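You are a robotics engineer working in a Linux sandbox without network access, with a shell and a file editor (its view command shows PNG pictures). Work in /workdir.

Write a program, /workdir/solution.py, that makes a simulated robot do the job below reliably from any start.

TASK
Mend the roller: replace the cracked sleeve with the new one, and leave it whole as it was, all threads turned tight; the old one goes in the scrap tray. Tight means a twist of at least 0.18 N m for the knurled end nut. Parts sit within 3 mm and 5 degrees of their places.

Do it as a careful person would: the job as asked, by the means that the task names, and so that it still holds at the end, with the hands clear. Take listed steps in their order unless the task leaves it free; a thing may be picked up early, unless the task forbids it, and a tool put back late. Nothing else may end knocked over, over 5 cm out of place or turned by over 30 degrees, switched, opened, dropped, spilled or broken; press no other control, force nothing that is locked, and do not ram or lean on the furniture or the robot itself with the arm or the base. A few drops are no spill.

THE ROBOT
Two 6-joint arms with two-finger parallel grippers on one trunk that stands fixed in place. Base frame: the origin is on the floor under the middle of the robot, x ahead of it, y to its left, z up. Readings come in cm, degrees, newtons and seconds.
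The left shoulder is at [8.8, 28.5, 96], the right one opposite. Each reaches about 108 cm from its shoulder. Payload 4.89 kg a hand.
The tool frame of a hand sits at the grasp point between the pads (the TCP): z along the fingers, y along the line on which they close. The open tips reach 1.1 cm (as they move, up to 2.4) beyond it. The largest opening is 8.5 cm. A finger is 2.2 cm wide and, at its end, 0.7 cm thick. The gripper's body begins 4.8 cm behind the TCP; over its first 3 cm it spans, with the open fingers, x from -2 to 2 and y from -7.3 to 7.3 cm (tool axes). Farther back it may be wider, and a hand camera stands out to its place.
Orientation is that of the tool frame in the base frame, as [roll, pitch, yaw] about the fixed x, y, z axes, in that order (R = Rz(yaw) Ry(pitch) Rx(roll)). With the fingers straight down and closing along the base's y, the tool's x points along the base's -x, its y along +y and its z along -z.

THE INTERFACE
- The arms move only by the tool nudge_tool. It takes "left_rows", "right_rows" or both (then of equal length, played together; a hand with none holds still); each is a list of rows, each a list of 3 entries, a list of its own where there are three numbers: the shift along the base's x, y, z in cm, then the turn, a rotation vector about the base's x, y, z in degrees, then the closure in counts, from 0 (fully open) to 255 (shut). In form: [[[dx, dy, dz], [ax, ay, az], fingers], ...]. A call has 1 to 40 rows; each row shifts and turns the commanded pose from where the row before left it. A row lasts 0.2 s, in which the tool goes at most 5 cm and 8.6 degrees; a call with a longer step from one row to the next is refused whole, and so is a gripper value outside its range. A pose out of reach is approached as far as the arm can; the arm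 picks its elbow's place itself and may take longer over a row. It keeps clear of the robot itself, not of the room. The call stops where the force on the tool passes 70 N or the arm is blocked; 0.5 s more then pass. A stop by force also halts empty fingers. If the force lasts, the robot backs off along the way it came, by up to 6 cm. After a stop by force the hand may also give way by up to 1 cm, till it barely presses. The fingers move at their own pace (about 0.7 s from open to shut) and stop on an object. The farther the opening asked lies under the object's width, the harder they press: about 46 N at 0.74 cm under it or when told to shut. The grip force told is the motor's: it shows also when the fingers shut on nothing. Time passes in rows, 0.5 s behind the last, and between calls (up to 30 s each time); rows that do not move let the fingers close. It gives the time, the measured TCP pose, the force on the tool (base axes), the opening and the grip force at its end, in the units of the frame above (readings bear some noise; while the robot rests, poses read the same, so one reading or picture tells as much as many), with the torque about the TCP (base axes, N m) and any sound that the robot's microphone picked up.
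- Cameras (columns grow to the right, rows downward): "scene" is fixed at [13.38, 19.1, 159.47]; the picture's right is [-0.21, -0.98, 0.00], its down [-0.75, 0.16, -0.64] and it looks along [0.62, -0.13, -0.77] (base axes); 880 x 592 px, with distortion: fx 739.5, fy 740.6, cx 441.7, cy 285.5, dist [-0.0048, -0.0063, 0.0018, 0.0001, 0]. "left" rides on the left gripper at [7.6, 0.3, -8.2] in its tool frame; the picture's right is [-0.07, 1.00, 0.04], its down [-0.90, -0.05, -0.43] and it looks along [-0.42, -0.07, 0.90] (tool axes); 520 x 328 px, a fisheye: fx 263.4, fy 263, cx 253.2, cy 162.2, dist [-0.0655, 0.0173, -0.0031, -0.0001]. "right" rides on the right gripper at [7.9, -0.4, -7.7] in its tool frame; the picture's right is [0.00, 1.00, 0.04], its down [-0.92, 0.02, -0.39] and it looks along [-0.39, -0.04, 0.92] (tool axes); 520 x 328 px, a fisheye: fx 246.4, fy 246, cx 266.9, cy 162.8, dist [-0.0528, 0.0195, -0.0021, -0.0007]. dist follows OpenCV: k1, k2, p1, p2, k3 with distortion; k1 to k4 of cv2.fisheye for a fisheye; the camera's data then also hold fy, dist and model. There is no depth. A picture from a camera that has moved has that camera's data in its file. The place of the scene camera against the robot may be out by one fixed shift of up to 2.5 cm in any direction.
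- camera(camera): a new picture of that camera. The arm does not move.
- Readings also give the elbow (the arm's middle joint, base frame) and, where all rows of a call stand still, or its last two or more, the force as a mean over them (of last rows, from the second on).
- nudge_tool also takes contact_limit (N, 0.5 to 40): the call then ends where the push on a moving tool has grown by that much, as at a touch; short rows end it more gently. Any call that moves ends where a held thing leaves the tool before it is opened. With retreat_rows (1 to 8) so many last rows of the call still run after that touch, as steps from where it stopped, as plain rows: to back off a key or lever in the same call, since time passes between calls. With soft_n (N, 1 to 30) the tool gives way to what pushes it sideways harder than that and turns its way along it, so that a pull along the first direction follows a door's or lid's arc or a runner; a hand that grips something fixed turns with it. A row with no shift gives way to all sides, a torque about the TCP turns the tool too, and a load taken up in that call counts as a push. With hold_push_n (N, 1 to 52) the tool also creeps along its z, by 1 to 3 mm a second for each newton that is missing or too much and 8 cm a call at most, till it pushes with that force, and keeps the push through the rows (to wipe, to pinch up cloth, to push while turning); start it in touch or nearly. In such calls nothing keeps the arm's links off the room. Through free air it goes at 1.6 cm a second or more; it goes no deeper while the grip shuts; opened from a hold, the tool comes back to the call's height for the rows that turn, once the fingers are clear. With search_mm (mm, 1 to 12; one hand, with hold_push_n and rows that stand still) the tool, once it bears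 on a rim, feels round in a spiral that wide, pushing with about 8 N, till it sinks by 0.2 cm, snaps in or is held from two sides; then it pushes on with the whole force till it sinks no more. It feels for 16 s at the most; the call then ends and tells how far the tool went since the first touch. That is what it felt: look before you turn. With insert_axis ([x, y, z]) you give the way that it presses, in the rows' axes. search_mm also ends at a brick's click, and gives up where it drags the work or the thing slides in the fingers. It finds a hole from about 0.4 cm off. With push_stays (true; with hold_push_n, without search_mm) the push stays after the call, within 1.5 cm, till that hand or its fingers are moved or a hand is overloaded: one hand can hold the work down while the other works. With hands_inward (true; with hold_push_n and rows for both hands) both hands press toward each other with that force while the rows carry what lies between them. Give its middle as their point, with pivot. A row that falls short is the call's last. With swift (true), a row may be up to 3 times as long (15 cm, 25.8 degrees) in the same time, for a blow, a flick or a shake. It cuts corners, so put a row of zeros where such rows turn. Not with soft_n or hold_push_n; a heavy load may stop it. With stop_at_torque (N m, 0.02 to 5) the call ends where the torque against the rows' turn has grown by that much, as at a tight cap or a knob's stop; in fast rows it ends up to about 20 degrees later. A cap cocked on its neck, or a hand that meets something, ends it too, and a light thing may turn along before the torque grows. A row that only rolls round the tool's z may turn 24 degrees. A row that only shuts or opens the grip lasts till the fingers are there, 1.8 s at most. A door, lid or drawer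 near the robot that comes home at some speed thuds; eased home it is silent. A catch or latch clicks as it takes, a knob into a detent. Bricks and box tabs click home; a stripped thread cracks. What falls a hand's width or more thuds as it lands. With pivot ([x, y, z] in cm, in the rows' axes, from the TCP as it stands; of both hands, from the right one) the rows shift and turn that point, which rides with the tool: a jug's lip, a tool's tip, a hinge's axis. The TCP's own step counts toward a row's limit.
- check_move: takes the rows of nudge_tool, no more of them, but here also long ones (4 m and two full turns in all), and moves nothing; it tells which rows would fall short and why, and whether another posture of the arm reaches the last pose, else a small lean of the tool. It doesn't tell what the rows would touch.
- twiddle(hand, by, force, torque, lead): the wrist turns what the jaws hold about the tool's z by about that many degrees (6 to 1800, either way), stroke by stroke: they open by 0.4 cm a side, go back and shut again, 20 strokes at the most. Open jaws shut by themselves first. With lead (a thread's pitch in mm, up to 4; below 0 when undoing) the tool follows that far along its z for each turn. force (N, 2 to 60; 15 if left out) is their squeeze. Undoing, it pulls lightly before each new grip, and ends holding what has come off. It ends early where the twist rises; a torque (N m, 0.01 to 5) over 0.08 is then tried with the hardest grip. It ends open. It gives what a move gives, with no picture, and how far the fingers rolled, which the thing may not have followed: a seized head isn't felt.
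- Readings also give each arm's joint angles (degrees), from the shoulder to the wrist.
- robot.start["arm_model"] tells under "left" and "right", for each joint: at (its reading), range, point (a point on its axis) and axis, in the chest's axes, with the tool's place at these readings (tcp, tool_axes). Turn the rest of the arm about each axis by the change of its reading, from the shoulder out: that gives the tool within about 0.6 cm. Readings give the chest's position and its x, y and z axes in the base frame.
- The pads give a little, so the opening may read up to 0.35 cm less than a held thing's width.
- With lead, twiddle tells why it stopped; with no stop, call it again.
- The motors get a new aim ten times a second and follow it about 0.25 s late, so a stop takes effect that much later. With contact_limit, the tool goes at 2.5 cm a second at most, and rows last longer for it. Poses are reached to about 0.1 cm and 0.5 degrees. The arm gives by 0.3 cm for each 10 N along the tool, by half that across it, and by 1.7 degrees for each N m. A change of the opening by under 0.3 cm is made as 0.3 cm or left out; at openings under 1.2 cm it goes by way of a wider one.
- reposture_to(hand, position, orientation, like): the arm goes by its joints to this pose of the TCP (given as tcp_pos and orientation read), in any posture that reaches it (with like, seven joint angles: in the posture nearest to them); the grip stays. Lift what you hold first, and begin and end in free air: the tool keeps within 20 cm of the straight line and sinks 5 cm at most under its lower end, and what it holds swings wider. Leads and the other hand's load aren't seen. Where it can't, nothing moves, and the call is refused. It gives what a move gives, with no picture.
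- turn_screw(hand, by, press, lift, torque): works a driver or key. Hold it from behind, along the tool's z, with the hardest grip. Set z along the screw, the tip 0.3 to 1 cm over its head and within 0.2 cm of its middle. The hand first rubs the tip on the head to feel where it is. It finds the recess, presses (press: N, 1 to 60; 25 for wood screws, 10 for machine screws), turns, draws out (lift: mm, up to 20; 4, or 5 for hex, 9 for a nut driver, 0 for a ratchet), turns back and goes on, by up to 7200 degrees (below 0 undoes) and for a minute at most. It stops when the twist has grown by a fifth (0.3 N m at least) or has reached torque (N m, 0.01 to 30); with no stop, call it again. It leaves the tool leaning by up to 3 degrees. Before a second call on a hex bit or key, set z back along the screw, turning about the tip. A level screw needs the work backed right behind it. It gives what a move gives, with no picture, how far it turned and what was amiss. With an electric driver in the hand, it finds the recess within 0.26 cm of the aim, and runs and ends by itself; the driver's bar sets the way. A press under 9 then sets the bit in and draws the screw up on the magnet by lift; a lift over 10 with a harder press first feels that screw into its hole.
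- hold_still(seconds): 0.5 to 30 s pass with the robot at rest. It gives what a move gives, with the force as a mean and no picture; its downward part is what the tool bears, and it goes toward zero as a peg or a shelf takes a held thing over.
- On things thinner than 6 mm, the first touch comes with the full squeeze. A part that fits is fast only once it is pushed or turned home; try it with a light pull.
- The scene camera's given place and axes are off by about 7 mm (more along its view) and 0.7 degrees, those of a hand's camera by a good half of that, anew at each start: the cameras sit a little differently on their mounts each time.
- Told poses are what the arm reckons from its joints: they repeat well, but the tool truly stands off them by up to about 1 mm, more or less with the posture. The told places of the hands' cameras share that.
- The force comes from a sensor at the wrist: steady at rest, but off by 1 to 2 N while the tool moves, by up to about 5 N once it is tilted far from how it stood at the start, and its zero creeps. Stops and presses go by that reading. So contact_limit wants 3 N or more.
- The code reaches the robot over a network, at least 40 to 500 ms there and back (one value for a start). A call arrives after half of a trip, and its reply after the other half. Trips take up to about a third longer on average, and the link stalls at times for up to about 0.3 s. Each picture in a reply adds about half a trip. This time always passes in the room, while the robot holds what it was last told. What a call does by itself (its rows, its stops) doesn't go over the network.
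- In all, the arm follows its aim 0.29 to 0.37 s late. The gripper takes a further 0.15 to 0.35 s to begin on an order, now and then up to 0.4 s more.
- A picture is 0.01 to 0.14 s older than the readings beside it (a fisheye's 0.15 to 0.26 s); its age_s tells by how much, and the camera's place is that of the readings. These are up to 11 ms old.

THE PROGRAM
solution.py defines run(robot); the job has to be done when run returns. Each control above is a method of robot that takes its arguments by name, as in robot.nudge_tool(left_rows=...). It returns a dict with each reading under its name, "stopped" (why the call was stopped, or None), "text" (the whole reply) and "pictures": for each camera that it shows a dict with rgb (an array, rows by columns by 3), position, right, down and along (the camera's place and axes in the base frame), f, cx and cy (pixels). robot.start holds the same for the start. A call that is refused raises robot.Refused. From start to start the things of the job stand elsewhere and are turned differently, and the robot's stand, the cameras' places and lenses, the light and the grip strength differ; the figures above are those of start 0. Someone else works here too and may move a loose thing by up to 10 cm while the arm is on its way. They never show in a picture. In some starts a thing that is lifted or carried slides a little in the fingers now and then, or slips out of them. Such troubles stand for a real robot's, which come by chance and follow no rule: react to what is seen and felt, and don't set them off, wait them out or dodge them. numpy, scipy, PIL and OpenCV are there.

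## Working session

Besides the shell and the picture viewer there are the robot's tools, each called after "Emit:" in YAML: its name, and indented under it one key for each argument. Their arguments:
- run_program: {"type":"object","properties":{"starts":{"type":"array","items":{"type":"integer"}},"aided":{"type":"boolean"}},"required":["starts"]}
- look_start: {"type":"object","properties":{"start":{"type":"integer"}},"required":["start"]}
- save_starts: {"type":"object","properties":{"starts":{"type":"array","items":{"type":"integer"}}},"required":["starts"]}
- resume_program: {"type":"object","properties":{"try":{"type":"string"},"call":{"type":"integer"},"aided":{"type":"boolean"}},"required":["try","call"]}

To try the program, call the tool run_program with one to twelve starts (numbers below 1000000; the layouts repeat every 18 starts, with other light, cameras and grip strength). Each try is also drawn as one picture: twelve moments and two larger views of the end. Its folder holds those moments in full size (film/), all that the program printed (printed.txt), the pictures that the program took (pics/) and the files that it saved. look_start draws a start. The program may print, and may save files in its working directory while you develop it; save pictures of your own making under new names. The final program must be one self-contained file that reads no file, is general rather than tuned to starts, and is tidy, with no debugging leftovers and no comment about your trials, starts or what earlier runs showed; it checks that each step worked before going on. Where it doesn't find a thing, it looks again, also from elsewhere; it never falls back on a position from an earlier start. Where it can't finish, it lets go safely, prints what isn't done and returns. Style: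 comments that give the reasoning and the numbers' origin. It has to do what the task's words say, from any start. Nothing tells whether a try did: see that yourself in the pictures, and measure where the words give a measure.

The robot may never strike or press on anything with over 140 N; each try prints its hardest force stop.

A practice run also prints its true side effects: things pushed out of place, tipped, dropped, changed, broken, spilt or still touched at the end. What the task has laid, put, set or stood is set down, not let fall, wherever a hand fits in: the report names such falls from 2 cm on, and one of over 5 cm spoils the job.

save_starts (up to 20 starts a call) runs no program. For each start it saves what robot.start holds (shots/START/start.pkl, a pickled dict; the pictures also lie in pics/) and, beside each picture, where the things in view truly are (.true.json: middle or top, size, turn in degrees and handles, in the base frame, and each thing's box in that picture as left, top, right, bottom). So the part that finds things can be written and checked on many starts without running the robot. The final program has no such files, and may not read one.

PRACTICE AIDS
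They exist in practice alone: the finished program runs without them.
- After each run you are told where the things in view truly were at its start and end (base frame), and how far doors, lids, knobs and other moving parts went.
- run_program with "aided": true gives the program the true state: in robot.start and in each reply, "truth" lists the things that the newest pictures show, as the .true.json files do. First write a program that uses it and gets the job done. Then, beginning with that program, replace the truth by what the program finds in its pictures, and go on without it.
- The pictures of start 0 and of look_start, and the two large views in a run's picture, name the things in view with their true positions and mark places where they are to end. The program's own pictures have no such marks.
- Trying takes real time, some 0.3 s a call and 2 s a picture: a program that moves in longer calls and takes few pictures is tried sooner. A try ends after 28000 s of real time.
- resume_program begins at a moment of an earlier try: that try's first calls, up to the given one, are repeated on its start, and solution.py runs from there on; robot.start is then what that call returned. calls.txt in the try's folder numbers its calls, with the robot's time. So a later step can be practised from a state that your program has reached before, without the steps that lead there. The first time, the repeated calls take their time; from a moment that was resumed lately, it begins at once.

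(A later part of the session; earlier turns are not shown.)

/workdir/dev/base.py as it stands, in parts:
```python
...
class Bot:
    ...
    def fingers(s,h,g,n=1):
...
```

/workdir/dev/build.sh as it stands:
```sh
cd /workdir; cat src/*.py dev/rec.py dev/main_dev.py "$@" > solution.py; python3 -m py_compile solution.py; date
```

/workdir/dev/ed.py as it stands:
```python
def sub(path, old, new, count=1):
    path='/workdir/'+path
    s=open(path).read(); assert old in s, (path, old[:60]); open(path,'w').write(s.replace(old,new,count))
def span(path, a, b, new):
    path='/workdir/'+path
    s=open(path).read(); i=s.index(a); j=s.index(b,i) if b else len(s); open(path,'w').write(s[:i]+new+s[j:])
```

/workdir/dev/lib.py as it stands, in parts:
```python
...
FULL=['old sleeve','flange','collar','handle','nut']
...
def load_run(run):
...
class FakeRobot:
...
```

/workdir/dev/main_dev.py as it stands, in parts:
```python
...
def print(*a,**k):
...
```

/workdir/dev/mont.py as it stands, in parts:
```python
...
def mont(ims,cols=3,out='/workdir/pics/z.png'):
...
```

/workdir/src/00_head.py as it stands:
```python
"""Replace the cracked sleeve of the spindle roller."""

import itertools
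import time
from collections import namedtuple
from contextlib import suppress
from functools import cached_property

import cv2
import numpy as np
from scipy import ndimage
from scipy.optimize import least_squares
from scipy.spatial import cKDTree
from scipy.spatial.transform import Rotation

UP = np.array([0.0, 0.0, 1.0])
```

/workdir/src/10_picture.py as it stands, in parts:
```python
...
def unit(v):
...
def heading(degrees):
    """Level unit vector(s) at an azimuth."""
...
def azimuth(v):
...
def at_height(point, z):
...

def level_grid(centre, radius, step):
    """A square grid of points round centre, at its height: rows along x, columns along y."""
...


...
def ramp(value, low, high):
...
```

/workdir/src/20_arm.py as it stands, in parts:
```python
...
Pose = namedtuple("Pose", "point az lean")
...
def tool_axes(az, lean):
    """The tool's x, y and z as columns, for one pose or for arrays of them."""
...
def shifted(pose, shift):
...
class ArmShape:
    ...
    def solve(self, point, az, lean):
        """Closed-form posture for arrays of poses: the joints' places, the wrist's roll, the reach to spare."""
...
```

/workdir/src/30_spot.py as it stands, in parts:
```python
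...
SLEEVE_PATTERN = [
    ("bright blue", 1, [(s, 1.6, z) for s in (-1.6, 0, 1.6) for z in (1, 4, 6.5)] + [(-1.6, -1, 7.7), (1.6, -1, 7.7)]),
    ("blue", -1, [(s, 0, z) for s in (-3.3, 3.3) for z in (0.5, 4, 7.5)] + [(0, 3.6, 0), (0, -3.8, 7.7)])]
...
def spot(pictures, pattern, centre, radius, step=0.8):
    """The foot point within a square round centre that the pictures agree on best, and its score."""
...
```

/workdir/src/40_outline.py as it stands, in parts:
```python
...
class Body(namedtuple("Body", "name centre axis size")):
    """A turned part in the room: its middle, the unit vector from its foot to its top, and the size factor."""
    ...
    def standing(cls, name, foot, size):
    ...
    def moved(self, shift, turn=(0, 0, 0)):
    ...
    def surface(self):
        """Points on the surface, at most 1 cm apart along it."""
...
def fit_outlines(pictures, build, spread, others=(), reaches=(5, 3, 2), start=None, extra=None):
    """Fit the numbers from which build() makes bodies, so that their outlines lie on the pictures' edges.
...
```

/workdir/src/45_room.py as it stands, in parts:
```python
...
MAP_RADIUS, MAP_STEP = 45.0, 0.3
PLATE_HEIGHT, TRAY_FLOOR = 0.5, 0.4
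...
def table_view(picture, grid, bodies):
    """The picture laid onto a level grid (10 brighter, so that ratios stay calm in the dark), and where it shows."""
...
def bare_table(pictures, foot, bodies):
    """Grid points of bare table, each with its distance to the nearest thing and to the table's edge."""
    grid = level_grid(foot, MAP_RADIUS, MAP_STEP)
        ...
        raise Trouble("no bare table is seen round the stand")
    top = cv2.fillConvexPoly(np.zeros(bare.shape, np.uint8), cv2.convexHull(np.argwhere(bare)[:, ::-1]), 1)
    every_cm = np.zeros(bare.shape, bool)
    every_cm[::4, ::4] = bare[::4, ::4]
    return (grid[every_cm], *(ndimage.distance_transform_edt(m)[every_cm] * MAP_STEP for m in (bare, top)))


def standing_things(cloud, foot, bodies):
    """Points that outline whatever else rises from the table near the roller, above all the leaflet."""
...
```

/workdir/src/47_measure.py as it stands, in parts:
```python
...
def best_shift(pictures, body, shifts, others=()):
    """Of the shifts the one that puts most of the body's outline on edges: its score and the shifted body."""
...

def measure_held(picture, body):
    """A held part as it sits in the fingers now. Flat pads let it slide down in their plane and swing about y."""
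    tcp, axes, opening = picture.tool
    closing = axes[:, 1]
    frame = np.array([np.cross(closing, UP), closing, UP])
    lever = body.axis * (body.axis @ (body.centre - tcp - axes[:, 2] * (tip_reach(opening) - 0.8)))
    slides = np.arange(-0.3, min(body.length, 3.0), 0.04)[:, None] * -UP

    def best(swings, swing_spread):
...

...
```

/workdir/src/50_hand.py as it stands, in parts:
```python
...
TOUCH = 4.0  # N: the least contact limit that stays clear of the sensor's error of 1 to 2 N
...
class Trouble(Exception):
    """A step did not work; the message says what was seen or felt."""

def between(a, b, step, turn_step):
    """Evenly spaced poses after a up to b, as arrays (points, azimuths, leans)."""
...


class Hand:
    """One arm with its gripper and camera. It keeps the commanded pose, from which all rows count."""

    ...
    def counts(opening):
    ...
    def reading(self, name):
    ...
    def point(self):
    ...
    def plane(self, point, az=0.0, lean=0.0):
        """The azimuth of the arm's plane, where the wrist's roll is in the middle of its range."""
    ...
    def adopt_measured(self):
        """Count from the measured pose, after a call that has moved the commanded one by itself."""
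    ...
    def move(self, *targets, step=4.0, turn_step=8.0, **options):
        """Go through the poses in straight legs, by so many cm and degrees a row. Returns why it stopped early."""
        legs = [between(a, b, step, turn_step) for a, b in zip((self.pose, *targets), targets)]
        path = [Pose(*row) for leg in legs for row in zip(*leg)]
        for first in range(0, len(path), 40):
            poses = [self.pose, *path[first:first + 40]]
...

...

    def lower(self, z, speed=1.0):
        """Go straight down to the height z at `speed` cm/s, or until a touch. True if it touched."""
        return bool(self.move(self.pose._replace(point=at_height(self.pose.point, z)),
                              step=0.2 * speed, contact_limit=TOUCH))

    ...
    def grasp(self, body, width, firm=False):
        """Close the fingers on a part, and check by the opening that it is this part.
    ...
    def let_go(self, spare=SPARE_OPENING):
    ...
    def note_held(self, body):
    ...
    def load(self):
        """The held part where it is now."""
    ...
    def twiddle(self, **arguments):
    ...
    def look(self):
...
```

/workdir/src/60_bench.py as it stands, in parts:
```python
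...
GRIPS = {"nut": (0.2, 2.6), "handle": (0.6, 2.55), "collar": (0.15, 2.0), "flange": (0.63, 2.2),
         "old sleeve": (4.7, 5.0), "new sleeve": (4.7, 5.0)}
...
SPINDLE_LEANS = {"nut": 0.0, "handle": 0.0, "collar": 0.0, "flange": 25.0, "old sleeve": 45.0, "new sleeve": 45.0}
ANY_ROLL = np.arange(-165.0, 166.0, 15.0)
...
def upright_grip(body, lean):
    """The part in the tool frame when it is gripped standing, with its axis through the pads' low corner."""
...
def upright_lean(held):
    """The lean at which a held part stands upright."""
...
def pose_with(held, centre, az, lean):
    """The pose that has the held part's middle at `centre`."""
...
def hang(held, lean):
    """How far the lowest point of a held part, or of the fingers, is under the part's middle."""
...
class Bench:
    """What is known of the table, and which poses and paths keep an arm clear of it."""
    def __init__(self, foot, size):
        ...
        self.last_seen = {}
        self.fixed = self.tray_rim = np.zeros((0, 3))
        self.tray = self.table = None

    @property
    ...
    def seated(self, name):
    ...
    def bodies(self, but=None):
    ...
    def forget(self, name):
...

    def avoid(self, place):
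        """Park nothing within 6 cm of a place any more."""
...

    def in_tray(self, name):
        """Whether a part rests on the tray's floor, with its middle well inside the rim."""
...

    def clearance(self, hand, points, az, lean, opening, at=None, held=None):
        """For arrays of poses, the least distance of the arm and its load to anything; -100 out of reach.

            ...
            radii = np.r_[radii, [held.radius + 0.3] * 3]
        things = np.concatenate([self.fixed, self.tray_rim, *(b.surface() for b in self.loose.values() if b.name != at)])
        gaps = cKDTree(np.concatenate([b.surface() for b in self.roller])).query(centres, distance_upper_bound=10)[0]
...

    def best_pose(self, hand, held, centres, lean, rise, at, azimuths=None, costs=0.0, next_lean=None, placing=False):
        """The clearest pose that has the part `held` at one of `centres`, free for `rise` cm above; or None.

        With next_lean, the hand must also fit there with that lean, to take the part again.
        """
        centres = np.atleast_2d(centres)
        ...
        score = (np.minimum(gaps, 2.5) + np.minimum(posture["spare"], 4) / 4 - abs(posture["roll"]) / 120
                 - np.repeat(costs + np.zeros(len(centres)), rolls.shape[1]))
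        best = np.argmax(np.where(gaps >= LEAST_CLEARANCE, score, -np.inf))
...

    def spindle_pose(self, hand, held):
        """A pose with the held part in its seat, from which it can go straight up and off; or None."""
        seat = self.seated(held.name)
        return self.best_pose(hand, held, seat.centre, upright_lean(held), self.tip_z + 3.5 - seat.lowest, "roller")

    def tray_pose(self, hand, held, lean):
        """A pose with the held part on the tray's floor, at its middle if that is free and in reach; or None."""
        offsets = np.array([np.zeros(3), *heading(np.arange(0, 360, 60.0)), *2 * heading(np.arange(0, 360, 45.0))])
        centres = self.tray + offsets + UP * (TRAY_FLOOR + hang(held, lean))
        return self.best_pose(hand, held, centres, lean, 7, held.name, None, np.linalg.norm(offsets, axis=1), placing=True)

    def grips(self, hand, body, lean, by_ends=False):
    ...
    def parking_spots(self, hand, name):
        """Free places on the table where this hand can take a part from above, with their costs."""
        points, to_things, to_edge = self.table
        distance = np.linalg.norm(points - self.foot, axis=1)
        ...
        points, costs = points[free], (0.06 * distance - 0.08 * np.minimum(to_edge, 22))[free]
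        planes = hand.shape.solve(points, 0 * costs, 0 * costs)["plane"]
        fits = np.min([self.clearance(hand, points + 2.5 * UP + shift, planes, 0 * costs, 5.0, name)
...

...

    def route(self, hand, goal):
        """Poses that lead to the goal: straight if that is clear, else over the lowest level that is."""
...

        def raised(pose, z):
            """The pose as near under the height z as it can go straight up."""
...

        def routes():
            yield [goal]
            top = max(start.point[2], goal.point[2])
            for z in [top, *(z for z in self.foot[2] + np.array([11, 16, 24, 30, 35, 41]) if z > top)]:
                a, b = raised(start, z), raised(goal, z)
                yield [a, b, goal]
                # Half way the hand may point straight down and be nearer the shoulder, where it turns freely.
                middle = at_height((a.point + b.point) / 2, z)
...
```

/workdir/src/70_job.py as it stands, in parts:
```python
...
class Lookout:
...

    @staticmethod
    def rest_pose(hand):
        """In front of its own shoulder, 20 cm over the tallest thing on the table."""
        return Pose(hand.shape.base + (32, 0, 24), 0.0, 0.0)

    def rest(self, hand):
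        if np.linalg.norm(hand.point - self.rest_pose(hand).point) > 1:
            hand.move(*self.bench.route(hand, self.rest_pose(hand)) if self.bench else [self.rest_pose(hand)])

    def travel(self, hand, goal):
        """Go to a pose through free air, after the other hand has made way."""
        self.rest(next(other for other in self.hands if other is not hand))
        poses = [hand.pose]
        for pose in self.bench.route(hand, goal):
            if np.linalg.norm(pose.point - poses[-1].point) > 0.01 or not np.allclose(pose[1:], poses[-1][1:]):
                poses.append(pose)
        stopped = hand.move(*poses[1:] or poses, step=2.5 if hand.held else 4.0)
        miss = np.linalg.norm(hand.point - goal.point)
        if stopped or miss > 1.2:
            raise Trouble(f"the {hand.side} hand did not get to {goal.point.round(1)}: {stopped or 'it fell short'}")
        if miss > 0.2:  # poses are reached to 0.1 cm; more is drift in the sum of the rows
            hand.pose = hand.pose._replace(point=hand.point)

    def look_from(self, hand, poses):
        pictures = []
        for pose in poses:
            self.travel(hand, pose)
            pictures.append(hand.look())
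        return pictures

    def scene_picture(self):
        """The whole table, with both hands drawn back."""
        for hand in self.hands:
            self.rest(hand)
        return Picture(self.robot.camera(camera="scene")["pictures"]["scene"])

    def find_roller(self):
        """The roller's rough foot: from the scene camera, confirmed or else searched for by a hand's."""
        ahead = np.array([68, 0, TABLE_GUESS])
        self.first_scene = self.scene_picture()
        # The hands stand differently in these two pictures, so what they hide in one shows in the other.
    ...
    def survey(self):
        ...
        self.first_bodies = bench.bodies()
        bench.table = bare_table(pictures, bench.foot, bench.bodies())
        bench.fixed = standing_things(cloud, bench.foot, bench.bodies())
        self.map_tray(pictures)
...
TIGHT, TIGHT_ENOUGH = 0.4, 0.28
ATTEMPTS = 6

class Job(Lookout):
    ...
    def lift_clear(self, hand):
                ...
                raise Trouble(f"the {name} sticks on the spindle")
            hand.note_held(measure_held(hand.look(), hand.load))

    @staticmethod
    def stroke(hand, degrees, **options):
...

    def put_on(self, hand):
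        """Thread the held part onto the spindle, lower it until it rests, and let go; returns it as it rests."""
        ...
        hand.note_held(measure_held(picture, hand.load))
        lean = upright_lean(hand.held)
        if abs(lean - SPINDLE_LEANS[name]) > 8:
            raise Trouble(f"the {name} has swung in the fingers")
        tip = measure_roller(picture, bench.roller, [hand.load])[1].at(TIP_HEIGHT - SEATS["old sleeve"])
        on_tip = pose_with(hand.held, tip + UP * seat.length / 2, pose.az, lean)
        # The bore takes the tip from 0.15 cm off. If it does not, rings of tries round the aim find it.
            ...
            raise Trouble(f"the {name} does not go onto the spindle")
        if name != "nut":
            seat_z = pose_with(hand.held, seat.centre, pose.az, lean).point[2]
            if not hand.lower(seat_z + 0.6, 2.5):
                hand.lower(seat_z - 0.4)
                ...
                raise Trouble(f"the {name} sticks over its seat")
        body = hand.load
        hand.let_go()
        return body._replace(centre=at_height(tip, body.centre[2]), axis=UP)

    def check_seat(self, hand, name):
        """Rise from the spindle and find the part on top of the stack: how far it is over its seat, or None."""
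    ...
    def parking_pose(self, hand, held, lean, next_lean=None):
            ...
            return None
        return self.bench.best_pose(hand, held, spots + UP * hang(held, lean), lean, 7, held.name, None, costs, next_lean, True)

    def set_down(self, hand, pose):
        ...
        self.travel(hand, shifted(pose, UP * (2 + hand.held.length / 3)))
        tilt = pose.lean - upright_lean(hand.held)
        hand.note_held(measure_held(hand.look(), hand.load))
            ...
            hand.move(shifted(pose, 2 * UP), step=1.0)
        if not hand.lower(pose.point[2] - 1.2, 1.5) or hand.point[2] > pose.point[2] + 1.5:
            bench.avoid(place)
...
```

```bash
cd /workdir/dev && cat > /tmp/e.py <<'E'
import sys; sys.path.insert(0,'/workdir/dev')
from ed import *
J='src/70_job.py'; Bn='src/60_bench.py'
span('src/47_measure.py','def measure_held',None,'''def measure_held(picture, body):
    """A held part as it sits in the fingers now: it may have slid down between the flat pads."""
    _, near = best_shift([picture], body, np.arange(-0.5, min(body.length, 3.0), 0.04)[:, None] * -UP)
    fit = fit_outlines([picture], lambda v: [near.moved(v)], (0.02, 0.02, 0.1), (), (3, 2, 2))
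    # One view tells the height to 0.25 cm; within that, the grip itself has placed the part better.
    slid = abs(fit.bodies[0].centre[2] - body.centre[2]) > 0.25 and fit.support > 0.4
    return fit.bodies[0] if slid else body
''')
# table edge as half-planes
sub('src/00_head.py','import cKDTree','import ConvexHull, cKDTree')
span('src/45_room.py','    top = cv2.fillConvexPoly','def standing_things','''    every_cm = np.zeros(bare.shape, bool)
    every_cm[::4, ::4] = bare[::4, ::4]
    return grid[every_cm], ndimage.distance_transform_edt(bare)[every_cm] * MAP_STEP


''')
sub('src/45_room.py',"each with its distance to the nearest thing and to the table's edge.","each with its distance to the nearest thing.")
sub(J,"        bench.table = bare_table(pictures, bench.foot, bench.bodies())\n","        bench.map_table(*bare_table(pictures, bench.foot, bench.bodies()))\n")
sub(Bn,'''        self.fixed = self.tray_rim = np.zeros((0, 3))
        self.tray = self.table = None
''','''        self.fixed = self.tray_rim = self.free_places = np.zeros((0, 3))
        self.tray = self.table_edges = None
''')
span(Bn,'    def avoid(','    def in_tray','''    def map_table(self, bare, to_things):
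        """Note the table's edge, as far as it is seen, and the places where parts may be parked."""
        self.table_edges = ConvexHull(bare[:, :2]).equations
        self.free_places = bare[(to_things > 3.5) & (self.to_edge(bare) > 6) & (level_distance(bare, self.foot) < 32)]
        # The roller's side that is farthest from the edge stays free: there the parts go up and down.
        ring = self.foot + 10 * heading(np.arange(0, 360, 10.0))
        self.avoid(ring[self.to_edge(ring).argmax()])

    def to_edge(self, points):
        return -(points[..., :2] @ self.table_edges[:, :2].T + self.table_edges[:, 2]).max(-1)

    def avoid(self, place):
        """Park nothing within 7 cm of a place any more."""
        self.free_places = self.free_places[level_distance(self.free_places, place) > 7]

    def loose_points(self, but=None):
        return np.concatenate([self.tray_rim, *(body.surface() for body in self.loose.values() if body.name != but)])

''')
sub(Bn,"things = np.concatenate([self.fixed, self.tray_rim, *(b.surface() for b in self.loose.values() if b.name != at)])","things = np.concatenate([self.fixed, self.loose_points(but=at)])")
span(Bn,'        points, to_things, to_edge = self.table','        planes = hand.shape.solve(points, 0 * costs','''        points = self.free_places[cKDTree(self.loose_points(but=name)[:, :2]).query(self.free_places[:, :2])[0] > 6]
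        # Near the roller, but far from the edge: a part that falls bounces and rolls.
        costs = 0.06 * level_distance(points, self.foot) - 0.08 * np.minimum(self.to_edge(points), 22)
''')
span(Bn,'    def route(','        def raised(','''    def drop_risk(self, held, poses):
        """A measure of the harm that a slip may do along a path, in cm of carrying just over the table."""
        points, az, lean = path_through(poses, 1.0, 1e3)
        centres = points + tool_axes(az, lean) @ held.centre
        fall = np.maximum(centres[:, 2] - held.length / 2 - self.foot[2], 0)
        # A fallen part is taken to roll about 0.6 of its fall, and to be thrown off what it lands on.
        rolls_off = np.exp(-np.maximum(self.to_edge(centres), 0) / (0.6 * fall + 1))
        hits = ramp(-cKDTree(self.loose_points()[:, :2]).query(centres[:, :2])[0], -held.radius - 2, -held.radius)
        return np.linalg.norm(np.diff(centres, axis=0), axis=1) @ (1 + fall * (rolls_off + 0.3 * hits))[1:]

    def carrying_routes(self, held, low, high):
        """Paths for a part from near the table to over the spindle: low, then up beside it. The least risky first."""
        places = [low.point + tool_axes(low.az, low.lean) @ held.centre,
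                  *(self.foot + radius * heading(az) for radius in (9, 13) for az in np.arange(0, 360, 20.0))]
        top, bottom = (pose.point[2] + tool_axes(pose.az, pose.lean)[2] @ held.centre for pose in (high, low))
        routes = [[low, shifted(low, rise * UP), *(pose_with(held, at_height(place, z), *end[1:]) for z in (bottom + rise, top)), high]
                  for place in places if self.to_edge(place) > 4 for rise in (0, 3, 7) for end in (high, low)]
        return sorted(routes, key=lambda poses: self.drop_risk(held, poses))

    def route(self, hand, goal):
        """Poses that lead to the goal: straight if that is clear, else over the lowest level that is."""
        start = hand.pose

        def gaps(*poses):
            return self.clearance(hand, *path_through(poses, 1.0, 5.0), opening, None, hand.held)

''')
sub(Bn,'''        def routes():
            yield [goal]
''','''        def routes():
            if hand.held and goal.point[2] > start.point[2] + 10:
                yield from (poses[1:] for poses in self.carrying_routes(hand.held, start, goal))
            if hand.held and start.point[2] > goal.point[2] + 10:
                yield from (poses[-2::-1] for poses in self.carrying_routes(hand.held, goal, start))
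            yield [goal]
''')
sub('src/10_picture.py','def level_grid(','''def level_distance(a, b):
    return np.linalg.norm((a - b)[..., :2], axis=-1)


def level_grid(''')
H='src/50_hand.py'
span(H,'def between(','class Hand','''def path_through(poses, step, turn_step):
    """Straight legs through the poses, cut into steps of so many cm and degrees: arrays (points, azimuths, leans)."""
    corners = np.array([[*pose.point, pose.az, pose.lean] for pose in poses])
    path = [corners[:1]]
    for a, b in zip(corners, corners[1:]):
        steps = max(np.linalg.norm((b - a)[:3]) / step, np.linalg.norm((b - a)[3:]) / turn_step)
        path.append(np.linspace(a, b, int(np.ceil(steps - 1e-6)) + 1)[1:])
    path = np.concatenate(path)
    return path[:, :3], path[:, 3], path[:, 4]


''')
sub(H,'''        legs = [between(a, b, step, turn_step) for a, b in zip((self.pose, *targets), targets)]
        path = [Pose(*row) for leg in legs for row in zip(*leg)]
''','''        path = [Pose(*row) for row in zip(*path_through([self.pose, *targets], step, turn_step))][1:] or [self.pose]
''')
span(J,'        poses = [hand.pose]\n','        miss = ','''        stopped = hand.move(*self.bench.route(hand, goal), step=2.5 if hand.held else 4.0)
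''')
# nut
span(J,'    @staticmethod\n    def regrip_nut','    def put_on','''    @staticmethod
    def regrip_nut(hand, body, roll):
        """Swing the open fingers round the nut to this roll of the wrist, and grip it hard."""
        hand.adopt_measured()  # each release shifts the commanded pose a little
        pose = pose_with(upright_grip(body, 0.0), body.centre, hand.plane(body.centre) + roll, 0.0)
        hand.move(pose, turn_step=23, swift=True)
        hand.grasp(body, GRIPS["nut"][1] * body.size, firm=True)

    def undo_nut(self, hand, body):
        """Unscrew the nut; returns it as it then sits between the fingers."""
        # The thread is about six turns long. Full swings of the wrist run it off in a third of twiddle's time.
        off_z = self.bench.seated("nut").centre[2] + 6 * PITCH
        while body.centre[2] < off_z:
            self.regrip_nut(hand, body, -STROKE / 2)
            stopped = self.stroke(hand, STROKE)
            hand.let_go(1.0)
            if stopped:
                raise Trouble(f"the nut does not turn: {stopped}")
            body = body.moved(UP * PITCH * STROKE / 360)
        for _ in range(4):
            if "come off" in hand.twiddle(by=-720, force=30, lead=-10 * PITCH):
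                return body.moved(UP * TRIAL_PULL)
        raise Trouble("the nut does not come off its thread")

    def do_up_nut(self, hand, body):
        """Screw the nut down, and tighten it in small steps while the wrist's sensor reads the twist at rest."""
        seat_z, twist = self.bench.seated("nut").centre[2], 0.0
        bears = body.centre[2] < seat_z + 0.2
        for _ in range(14):
            self.regrip_nut(hand, body, STROKE / 2)
            zero, first_az = np.clip(hand.reading("ft_torque")[2], -0.03, 0.03), hand.pose.az
            # From its first bearing the nut is tight within 50 degrees, so that much of the swing is kept back.
            bears = bears or self.stroke(hand, 50 - STROKE, stop_at_torque=0.1)
            for _ in range(10):
                self.stroke(hand, -5)
                twist = hand.reading("ft_torque")[2] - zero
                if twist > TIGHT or (twist < 0.06 and not bears):
                    break
            hand.let_go(1.0)
            if twist > TIGHT_ENOUGH:
                return twist
            bears = twist > 0.06
            body = body.moved(-UP * min(PITCH * (first_az - hand.pose.az) / 360, body.centre[2] - seat_z))
        raise Trouble(f"the nut does not get tight: the twist stays at {twist:.2f} N m")

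''')
sub(J,"ATTEMPTS = 6","TRIAL_PULL = 0.1  # cm by which twiddle has lifted a nut that has come off\nATTEMPTS = 6")
span(J,'''        lean = upright_lean(hand.held)
        if abs(lean - SPINDLE''','        tip = measure_roller','')
sub(J,"tip + UP * seat.length / 2, pose.az, lean)","tip + UP * seat.length / 2, *pose[1:])",2)
span(J,'        if name != "nut":\n            seat_z','        body = hand.load\n        hand.let_go()\n        return body._replace','''        if name != "nut":
            self.slide_home(hand)
''')
sub(J,'''    def check_seat(''','''    def slide_home(self, hand):
        """Lower the threaded part to its seat. The bore may rub on the way, so an early touch is tried again."""
        seat = self.bench.seated(hand.held.name)
        for force in (2 * TOUCH, 3 * TOUCH, 4 * TOUCH):
            seat_z = pose_with(hand.held, seat.centre, *hand.pose[1:]).point[2]
            if hand.point[2] < seat_z + 0.7 or not hand.lower(seat_z + 0.6, 2.5, force):
                hand.lower(seat_z - 0.4)
            hand.note_held(measure_held(hand.look(), hand.load))
            if hand.load.centre[2] < seat.centre[2] + 0.7:
                return
        raise Trouble(f"the {seat.name} sticks over its seat")

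    def check_seat(''')
sub(H,"def lower(self, z, speed=1.0):","def lower(self, z, speed=1.0, force=TOUCH):")
sub(H,"step=0.2 * speed, contact_limit=TOUCH","step=0.2 * speed, contact_limit=force")
span(J,'        tilt = pose.lean - upright_lean','        if not hand.lower(pose.point[2] - 1.2','''        hand.note_held(measure_held(hand.look(), hand.load))
        pose = pose_with(hand.held, place + UP * hang(hand.held, pose.lean), *pose[1:])
''')
import re
for f in (J,Bn,'src/45_room.py'):
    s=open('/workdir/'+f).read()
    s=re.sub(r"np\.linalg\.norm\(\(([\w\.]+) - ([\w\.]+)\)\[(?::2\]|:, :2\], axis=1|\.\.\., :2\], axis=-1)\)",r"level_distance(\1, \2)",s)
    open('/workdir/'+f,'w').write(s)
E
python3 /tmp/e.py; sh build.sh; grep -n "between(\|\[:2\])" ../src/*.py; grep -h -B1 -A2 twidd ../runs/014*/log.txt | sed 's/{.*}//; s/, /,/g' | cut -c1-170 | head -12
cat > t17.py <<'E'
from lib import *
import sys
# plan the whole job offline and draw the carrying paths from above
def job_from(run):
    P,B=load_run(run); job=Job(FakeRobot(pickle.load(open(f'/workdir/runs/{run}/start.pkl','rb'))))
    job.bench=b=Bench(B['foot'],B['size']); job.hands.sort(key=lambda h:h.side!=B['main'])
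    k=[i for i,p in enumerate(P) if any(n[0]=='calibrated' for n in p.data.get('notes',[]))][0]
    pics=P[k-10:k+1]
    foot,_=spot(pics,SLEEVE_PATTERN,b.foot,40); b.loose['new sleeve']=Body.standing('new sleeve',foot,b.size)
    b.map_table(*bare_table(pics,b.foot,b.bodies())); b.fixed=B['fixed']; job.map_tray(pics)
    job.pics=pics
    return job
def draw(job,paths):
    b=job.bench; g=level_grid(b.foot,36,0.18); im=np.zeros(g.shape,np.float32); n=np.zeros(g.shape[:2])
    for p in job.pics[-5:]:
        c,s=table_view(p,g,[]); im+=c*s[...,None]; n+=s
    im=(im/np.maximum(n,1)[...,None]).clip(0,255).astype(np.uint8)
    px=lambda q:tuple(((q-g[0,0])[1::-1]/0.18).round().astype(int))
    im[abs(b.to_edge(g))<0.2]=(255,0,255)
    for name,c in paths:
        for a,e in zip(c,c[1:]): cv2.line(im,px(a),px(e),((255,0,0) if 'sleeve' in name else (255,160,0)) if a[2]>b.foot[2]+15 else (0,160,0),2)
        cv2.circle(im,px(min(c[0],c[-1],key=lambda q:q[2])),6,(0,0,0),2)
    return np.ascontiguousarray(im[::-1,::-1])
if __name__=='__main__':
  ims=[]
  for run in sys.argv[1:]:
    job=job_from(run.split('/')[-1]); b=job.bench; paths=[]; t0=time.time(); risks=[]
    def go(h,held,a,g):
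        h.pose=a; h.held=held; w=GRIPS[held.name][1]; h.reply={**h.reply,h.side+'_gripper_width':w}; h.closure=h.counts(w)
        r=[a,*b.route(h,g)]; p,az,l=path_through(r,1,5); paths.append((held.name,p+tool_axes(az,l)@held.centre)); risks.append(round(b.drop_risk(held,r)))
    for name in FULL[::-1]:
        held=upright_grip(b.seated(name),SPINDLE_LEANS[name]); h=job.hands[0]
        if name=='old sleeve': h=next(h for h in job.hands if b.spindle_pose(h,held) and b.tray_pose(h,held,45.))
        sp=b.spindle_pose(h,held); a=shifted(sp,UP*(b.tip_z+2.5-b.seated(name).lowest)); b.stack.remove(name)
        g=b.tray_pose(h,held,45.) if name=='old sleeve' else job.parking_pose(h,held,sp.lean)
        go(h,held,a,shifted(g,UP*(2+held.length/3))); b.loose[name]=held._replace(centre=g.point+tool_axes(*g[1:])@held.centre,axis=UP)
    for name in ['new sleeve']+FULL[1:]:
        grip=next(g for h in job.hands for g in b.grips(h,b.loose[name],SPINDLE_LEANS[name]) if b.spindle_pose(h,g.held)); b.forget(name)
        sp=b.spindle_pose(grip.hand,grip.held); go(grip.hand,grip.held,shifted(grip.pose,4*UP),shifted(sp,UP*(b.tip_z+3-b.seated(name).lowest))); b.stack.append(name)
    print(run,job.hands[0].side,'edge',b.to_edge(b.foot).round(1),risks,round(time.time()-t0,1)); ims.append(draw(job,paths))
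  mont(ims,4)
E
python3 t17.py ../runs/014*
```

```text
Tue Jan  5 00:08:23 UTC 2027
../src/45_room.py:83:    red, seen = np.zeros(grid.shape[:2]), np.zeros(grid.shape[:2])
../src/60_bench.py:122:        middle = tuple(map(float, self.loose[name].centre[:2]))
62 137.2 nudge l 1 [0 0 0]  [67.37,9.47,96.76] [179.8,0.0,-31.8] F [-0.2,-0.1,0.3] T [0.0,-0.04,0.0] w 3.45 0.0 
63 155.9 twidd l 0 0.0  [67.35,9.38,97.43] [179.8,-0.1,-41.8] F [-1.1,-0.1,0.3] T [0.0,-0.16,0.0] w 2.44 46.1 it has come off its thread and is still held
64 157.5 nudge l 1 [0 0 0]  [67.35,9.38,97.42] [179.8,-0.1,-41.8] F [-1.1,-0.3,0.5] T [0.03,-0.16,-0.01] w 2.44 24.9 
65 159.2 nudge l 5 [0.   0.   2.29]  [67.35,9.38,99.74] [179.8,-0.1,-41.8] F [-0.4,0.5,-0.9] T [-0.08,-0.05,-0.02] w 2.44 24.3 
--
62 140.9 nudge r 1 [0 0 0]  [57.83,-12.09,96.19] [179.9,-0.2,2.5] F [-0.2,0.0,-0.3] T [-0.01,0.0,0.01] w 3.45 0.0 
63 159.1 twidd r 0 0.0  [57.79,-12.01,96.79] [179.7,0.0,-7.5] F [0.1,0.2,-0.5] T [-0.03,0.01,0.0] w 2.45 55.6 it has come off its thread and is still held
64 160.7 nudge r 1 [0 0 0]  [57.79,-12.01,96.78] [179.7,0.0,-7.5] F [0.1,0.3,-0.6] T [-0.06,0.04,0.0] w 2.45 34.5 
65 162.6 nudge r 5 [0.   0.   2.35]  [57.8,-12.01,99.14] [179.7,0.0,-7.5] F [0.1,0.3,-0.6] T [-0.06,0.01,0.0] w 2.45 35.0 
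--
62 134.8 nudge l 1 [0 0 0]  [75.41,3.58,97.18] [-179.9,-0.2,-34.5] F [-0.3,-0.5,0.0] T [0.07,-0.04,-0.02] w 3.44 0.1 
63 167.4 twidd l 0 0.0  [75.51,3.55,97.82] [179.7,-0.4,-44.6] F [-0.3,0.6,-1.2] T [-0.1,-0.03,-0.01] w 2.4 89.1 it has come off its thread and is still held
../runs/014_start0 left edge 15.0 [133, 140, 151, 174, 189, 162, 197, 169, 155, 147] 2.7
../runs/014_start12 right edge 14.9 [130, 146, 132, 170, 236, 193, 178, 146, 161, 144] 3.4
../runs/014_start3 left edge 15.1 [123, 127, 218, 175, 201, 166, 172, 234, 150, 136] 3.5
../runs/014_start8 left edge 14.9 [122, 121, 139, 132, 200, 152, 151, 156, 135, 136] 2.8
```

View /workdir/pics/z.png

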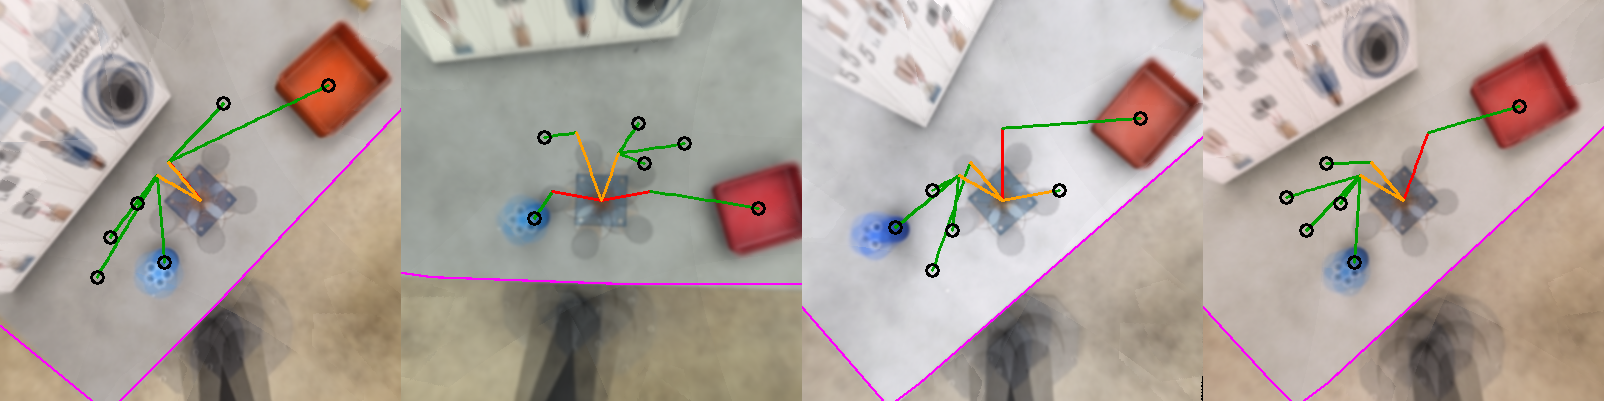

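```bash
cd /workdir/dev && cat > /tmp/e.py <<'E'
import sys; sys.path.insert(0,'/workdir/dev')
from ed import *
J='src/70_job.py'; Bn='src/60_bench.py'
sub(Bn,"self.tray = self.table_edges = None","self.tray = self.table_edges = self.lane = None")
sub(Bn,"        self.avoid(ring[self.to_edge(ring).argmax()])","        self.lane = ring[self.to_edge(ring).argmax()]\n        self.avoid(self.lane)")
sub(Bn,"- np.repeat(costs + np.zeros(len(centres)), rolls.shape[1]))","- (costs + 0 * rolls).ravel())")
sub(Bn,"        With next_lean, the hand must also fit","        `costs` has a row for each centre and a column for each azimuth. With next_lean, the hand must also fit")
sub(Bn,"must also fit there with that lean,","must also fit\n        there with that lean,")
sub(Bn,"None, np.linalg.norm(offsets, axis=1), placing=True)","None, costs, placing=True)")
sub(Bn,"        centres = self.tray + offsets + UP * (TRAY_FLOOR + hang(held, lean))\n","        centres = self.tray + offsets + UP * (TRAY_FLOOR + hang(held, lean))\n        costs = np.linalg.norm(offsets, axis=1, keepdims=True)\n")
sub(J,"held.name, None, costs, next_lean, True)","held.name, None, costs[:, None], next_lean, True)")
sub(Bn,'''        return self.best_pose(hand, held, seat.centre, upright_lean(held), self.tip_z + 3.5 - seat.lowest, "roller")
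''','''        # The hand passes down beside the spindle and on to the part's place, so its bulk should be on that side.
        place = self.tray if held.name == "old sleeve" else self.last_seen.get(held.name, self.lane)
        side = unit(heading(azimuth(self.lane - self.foot)) + 0.7 * heading(azimuth(place - self.foot)))
        azimuths = hand.plane(seat.centre) + ANY_ROLL
        return self.best_pose(hand, held, seat.centre, upright_lean(held), self.tip_z + 3.5 - seat.lowest, "roller",
                              azimuths, 2.5 * ramp(heading(azimuths) @ side, -0.1, 0.8))
''')
sub(Bn,"points, az, lean = path_through(poses, 1.0, 1e3)","points, az, lean = path_through(poses, 1.0, 5.0)")
sub(Bn,"        return np.linalg.norm(np.diff(centres, axis=0), axis=1) @ (1 + fall * (rolls_off + 0.3 * hits))[1:]","        return np.sum(1 + fall * (rolls_off + 0.3 * hits))")
span(Bn,"        routes = [[low, shifted(low","        return sorted(routes","""        routes = [[low, shifted(low, rise * UP),
                   *(pose_with(held, at_height(place, z), az, high.lean) for z in (bottom + rise, top)), high]
                  for place in places for rise in (0, 3, 7) for az in (high.az, low.az, high.az - 60, high.az + 60)]
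""")
E
python3 /tmp/e.py; sh build.sh; python3 t17.py ../runs/014*
```

```text
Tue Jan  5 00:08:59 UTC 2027
../runs/014_start0 left edge 15.0 [144, 153, 164, 188, 200, 163, 199, 170, 157, 149] 4.6
../runs/014_start12 right edge 14.9 [156, 152, 154, 170, 218, 161, 163, 157, 162, 154] 4.8
../runs/014_start3 left edge 15.1 [138, 138, 232, 188, 192, 170, 176, 286, 154, 140] 6.2
../runs/014_start8 left edge 14.9 [135, 138, 152, 144, 217, 154, 152, 158, 141, 138] 4.9
```

View /workdir/pics/z.png

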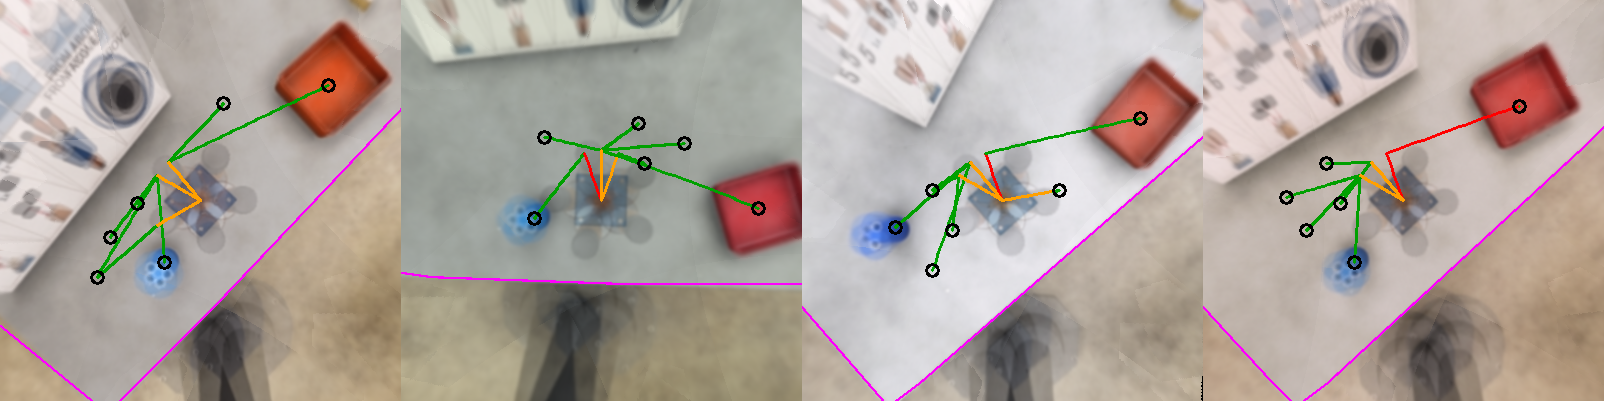

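```bash
cd /workdir/dev && python3 - <<'E'
from ed import *
sub('src/60_bench.py',"""        # Near the roller, but far from the edge: a part that falls bounces and rolls.
        costs = 0.06 * level_distance(points, self.foot) - 0.08 * np.minimum(self.to_edge(points), 22)
""","""        # Near the roller and on the arm's side of it, but far from the edge: a part that falls bounces and rolls.
        costs = (0.06 * level_distance(points, self.foot) + 0.02 * level_distance(points, hand.shape.base)
                 - 0.08 * np.minimum(self.to_edge(points), 22))
""")
E
sh build.sh
cat > rep.py <<'E'
import sys,re,glob
# short report on runs
for r in sys.argv[1:]:
    L=open(r+'/dbg.txt').read().splitlines(); print('==',r.split('/')[-1])
    for l in L:
        m=re.search(r'err \[([^\]]*)\]',l)
        big=m and max(abs(float(x)) for x in m[1].split())>0.25
        if big or '>>>' in l or 'MOVED' in l or 'NONE' in l or 'recognise' in l or 'Error' in l: print('  ',l[:150])
    out=[]
    for l in open(r+'/log.txt'):
        m=re.search(r'^(\d+) .* (\d+) \[.*\[([^\]]*)\] \[([^\]]*)\] F \[([^\]]*)\] T \[([^\]]*)\] w (\S+) (\S+) ?(.*)',l)
        if m and float(m[8])>5 and 'swift' in l:
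            T=m[6].split(', '); out.append(f"{T[2]}{'*' if m[9] else ''}")
    print('   Tz',' '.join(out[-12:]))
E
```

```text
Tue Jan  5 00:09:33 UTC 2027
```

Emit:
run_program:
  starts: [0,12,9,1]
  aided: true

```text
start 0: the program ran to its end; ended at 174 s after 74 calls; force stops 0; side effects: none; picture: runs/015_start0/film.png
truly, at the start (base frame, cm): new sleeve middle [56.5, 15.6, 76.5], turned -116.0 degrees; end flange middle [67.3, 9.4, 87.4], turned -44.0 degrees; brass collar middle [67.3, 9.4, 88.5], turned -44.0 degrees; roller handle middle [67.3, 9.4, 91.1], turned -44.0 degrees; knurled end nut middle [67.3, 9.4, 94.1], turned -44.0 degrees; cracked sleeve middle [67.3, 9.4, 82.9], turned -44.0 degrees; scrap top [87.6, -13.1, 73.1], turned -48.0 degrees; leaflet middle [74.9, 36.5, 86.7], turned -39.0 degrees; roller spindle middle [67.3, 9.4, 83.9], turned -44.0 degrees
truly, at the end (base frame, cm): new sleeve middle [56.5, 15.6, 76.5], turned -116.0 degrees; end flange middle [67.3, 9.4, 87.4], turned -40.0 degrees; brass collar middle [67.3, 9.4, 88.5], turned -40.0 degrees; roller handle middle [67.3, 9.4, 91.1], turned -40.0 degrees; knurled end nut middle [65.4, 20.8, 73.5], turned 133.0 degrees; cracked sleeve middle [67.3, 9.4, 82.9], turned -40.0 degrees; scrap top [87.6, -13.1, 73.1], turned -48.0 degrees; roller spindle middle [67.3, 9.4, 83.9], turned -40.0 degrees; leaflet middle [74.9, 36.5, 86.7], turned -39.0 degrees; scrap tray middle [87.6, -13.1, 74.3], turned -48.0 degrees
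solution.py:1231: RuntimeWarning: invalid value encountered in divide
  return shifted(pose, UP * max(z - pose.point[2], 0) * steps / (len(clear) - 1))
FAILED ValueError('cannot convert float NaN to integer')

start 12: the program ran to its end; ended at 179 s after 74 calls; force stops 0; side effects: none; picture: runs/015_start12/film.png
truly, at the start (base frame, cm): new sleeve middle [54.6, -0.2, 76.0], turned 160.0 degrees; end flange middle [57.6, -11.7, 86.8], turned -92.0 degrees; brass collar middle [57.6, -11.7, 87.9], turned -92.0 degrees; roller handle middle [57.6, -11.7, 90.5], turned -92.0 degrees; knurled end nut middle [57.6, -11.7, 93.4], turned -92.0 degrees; cracked sleeve middle [57.6, -11.7, 82.4], turned -92.0 degrees; scrap top [56.2, -39.5, 72.6], turned -73.0 degrees; roller spindle middle [57.6, -11.7, 83.3], turned -92.0 degrees
truly, at the end (base frame, cm): new sleeve middle [54.6, -0.2, 76.0], turned 160.0 degrees; end flange middle [57.6, -11.7, 86.8], turned -88.0 degrees; roller handle middle [57.6, -11.8, 90.5], turned -88.0 degrees; knurled end nut middle [64.2, -19.5, 73.0], turned 64.0 degrees; cracked sleeve middle [57.6, -11.7, 82.4], turned -88.0 degrees; scrap top [56.2, -39.5, 72.6], turned -73.0 degrees; roller spindle middle [57.6, -11.7, 83.3], turned -88.0 degrees; scrap tray middle [56.2, -39.5, 73.6], turned -73.0 degrees; leaflet middle [94.2, -2.7, 85.9], turned -84.0 degrees; grey woodcut piece middle [62.2, -60.1, 73.1], turned 42.0 degrees
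solution.py:1231: RuntimeWarning: invalid value encountered in divide
  return shifted(pose, UP * max(z - pose.point[2], 0) * steps / (len(clear) - 1))
FAILED ValueError('cannot convert float NaN to integer')

start 9: the program ran to its end; ended at 194 s after 81 calls; force stops 0; side effects: none; picture: runs/015_start9/film.png
truly, at the start (base frame, cm): new sleeve middle [48.5, 19.7, 77.0], turned 17.0 degrees; end flange middle [64.7, 4.0, 88.1], turned -38.0 degrees; brass collar middle [64.7, 4.0, 89.2], turned -38.0 degrees; roller handle middle [64.7, 4.0, 91.9], turned -38.0 degrees; knurled end nut middle [64.7, 4.0, 94.9], turned -38.0 degrees; cracked sleeve middle [64.7, 4.0, 83.5], turned -38.0 degrees; scrap top [83.4, -17.1, 73.4], turned -26.0 degrees
truly, at the end (base frame, cm): new sleeve middle [48.5, 19.7, 77.0], turned 17.0 degrees; end flange middle [64.7, 4.0, 88.1], turned -35.0 degrees; brass collar middle [64.7, 4.0, 89.2], turned -35.0 degrees; roller handle middle [64.7, 4.0, 91.9], turned -35.0 degrees; knurled end nut middle [54.5, 11.6, 74.2], turned 125.0 degrees; cracked sleeve middle [64.7, 4.0, 83.5], turned -35.0 degrees; scrap top [83.4, -17.1, 73.4], turned -26.0 degrees; roller spindle middle [64.7, 4.0, 84.5], turned -35.0 degrees; leaflet middle [94.8, 21.4, 85.3], turned -17.0 degrees; scrap tray middle [83.4, -17.1, 74.5], turned -26.0 degrees
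Trouble: the nut left the fingers.
solution.py:1231: RuntimeWarning: invalid value encountered in divide
  return shifted(pose, UP * max(z - pose.point[2], 0) * steps / (len(clear) - 1))
FAILED ValueError('cannot convert float NaN to integer')

start 1: the program ran to its end; ended at 168 s after 74 calls; force stops 0; side effects: none; picture: runs/015_start1/film.png
truly, at the start (base frame, cm): new sleeve middle [52.3, -1.5, 76.8], turned -96.0 degrees; end flange middle [71.9, 5.0, 87.5], turned 0.0 degrees; brass collar middle [71.9, 5.0, 88.6], turned 0.0 degrees; roller handle middle [71.9, 5.0, 91.1], turned 0.0 degrees; knurled end nut middle [71.9, 5.0, 94.1], turned 0.0 degrees; cracked sleeve middle [71.9, 5.0, 83.1], turned 0.0 degrees; scrap top [99.3, 4.0, 73.4], turned 6.0 degrees
truly, at the end (base frame, cm): new sleeve middle [52.3, -1.5, 76.8], turned -96.0 degrees; end flange middle [71.9, 5.0, 87.5], turned 4.0 degrees; brass collar middle [71.9, 5.0, 88.6], turned 4.0 degrees; roller handle middle [71.9, 5.0, 91.1], turned 4.0 degrees; knurled end nut middle [64.0, 12.7, 73.8], turned 175.0 degrees; cracked sleeve middle [71.9, 5.0, 83.1], turned 4.0 degrees; scrap top [99.3, 4.0, 73.4], turned 6.0 degrees; roller spindle middle [71.9, 5.0, 84.0], turned 4.0 degrees; leaflet middle [70.4, 44.8, 86.3], turned 10.0 degrees; scrap tray middle [99.3, 4.0, 74.4], turned 6.0 degrees
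solution.py:1231: RuntimeWarning: invalid value encountered in divide
  return shifted(pose, UP * max(z - pose.point[2], 0) * steps / (len(clear) - 1))
FAILED ValueError('cannot convert float NaN to integer')
```

```bash
cd /workdir/dev && python3 - <<'E'
from ed import *
sub('src/60_bench.py',"steps / (len(clear) - 1))","steps / max(len(clear) - 1, 1))")
E
sh build.sh; python3 rep.py ../runs/015*; grep -h "held nut" ../runs/015*/dbg.txt; grep -B1 "held thing" ../runs/015_start9/log.txt | cut -c1-200
```

```text
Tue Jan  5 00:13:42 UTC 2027
== 015_start0
   #66 t158 s14 held nut err [-0.04  0.05 -0.39] tilt 0/1 
   #68 t166 s15 held nut err [ 0.12  0.   -0.37] tilt 0/0 
   ValueError: cannot convert float NaN to integer
   Tz -0.02 -0.01 -0.01 0.0 -0.01 -0.02 0.01
== 015_start1
   #66 t153 s14 held nut err [-0.06  0.   -0.44] tilt 0/0 
   #68 t160 s15 held nut err [ 0.04  0.06 -0.18] tilt 0/0 MOVED [0.   0.01 0.26]
   ValueError: cannot convert float NaN to integer
   Tz -0.02 -0.02 -0.01 -0.01 -0.02 -0.01 0.02
== 015_start12
   #66 t164 s14 held nut err [ 0.01 -0.06  0.08] tilt 0/0 MOVED [-0.   -0.01  0.32]
   ValueError: cannot convert float NaN to integer
   Tz -0.01 0.0 -0.01 -0.01 0.0 -0.02 0.0
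== 015_start9
   #66 t165 s14 held nut err [-0.01 -0.06 -0.08] tilt 0/0 MOVED [-0.   -0.01  0.37]
   #67 >>> Trouble: the nut left the fingers.
       return recognise(self.look_from(hand, poses), standing, self.bench.bodies(but=name))
   ValueError: cannot convert float NaN to integer
   Tz -0.05 -0.04 0.0 -0.03 -0.03 -0.02 -0.02
#66 t158 s14 held nut err [-0.04  0.05 -0.39] tilt 0/1 
#68 t166 s15 held nut err [ 0.12  0.   -0.37] tilt 0/0 
#66 t153 s14 held nut err [-0.06  0.   -0.44] tilt 0/0 
#68 t160 s15 held nut err [ 0.04  0.06 -0.18] tilt 0/0 MOVED [0.   0.01 0.26]
#66 t164 s14 held nut err [ 0.01 -0.06  0.08] tilt 0/0 MOVED [-0.   -0.01  0.32]
#68 t172 s15 held nut err [ 0.03 -0.01  0.07] tilt 0/0 
#66 t165 s14 held nut err [-0.01 -0.06 -0.08] tilt 0/0 MOVED [-0.   -0.01  0.37]
66 165.4 camera right shot 14
67 171.6 nudge r 28 [ -3.11  10.06 -22.7 ]  [55.8, 12.52, 81.16] [179.8, 0.1, -68.6] F [-0.7, 0.6, -0.5] T [-0.1, -0.12, -0.01] w 1.92 0.0 stopped in row 18 (right hand): the held thing left the tool;
```

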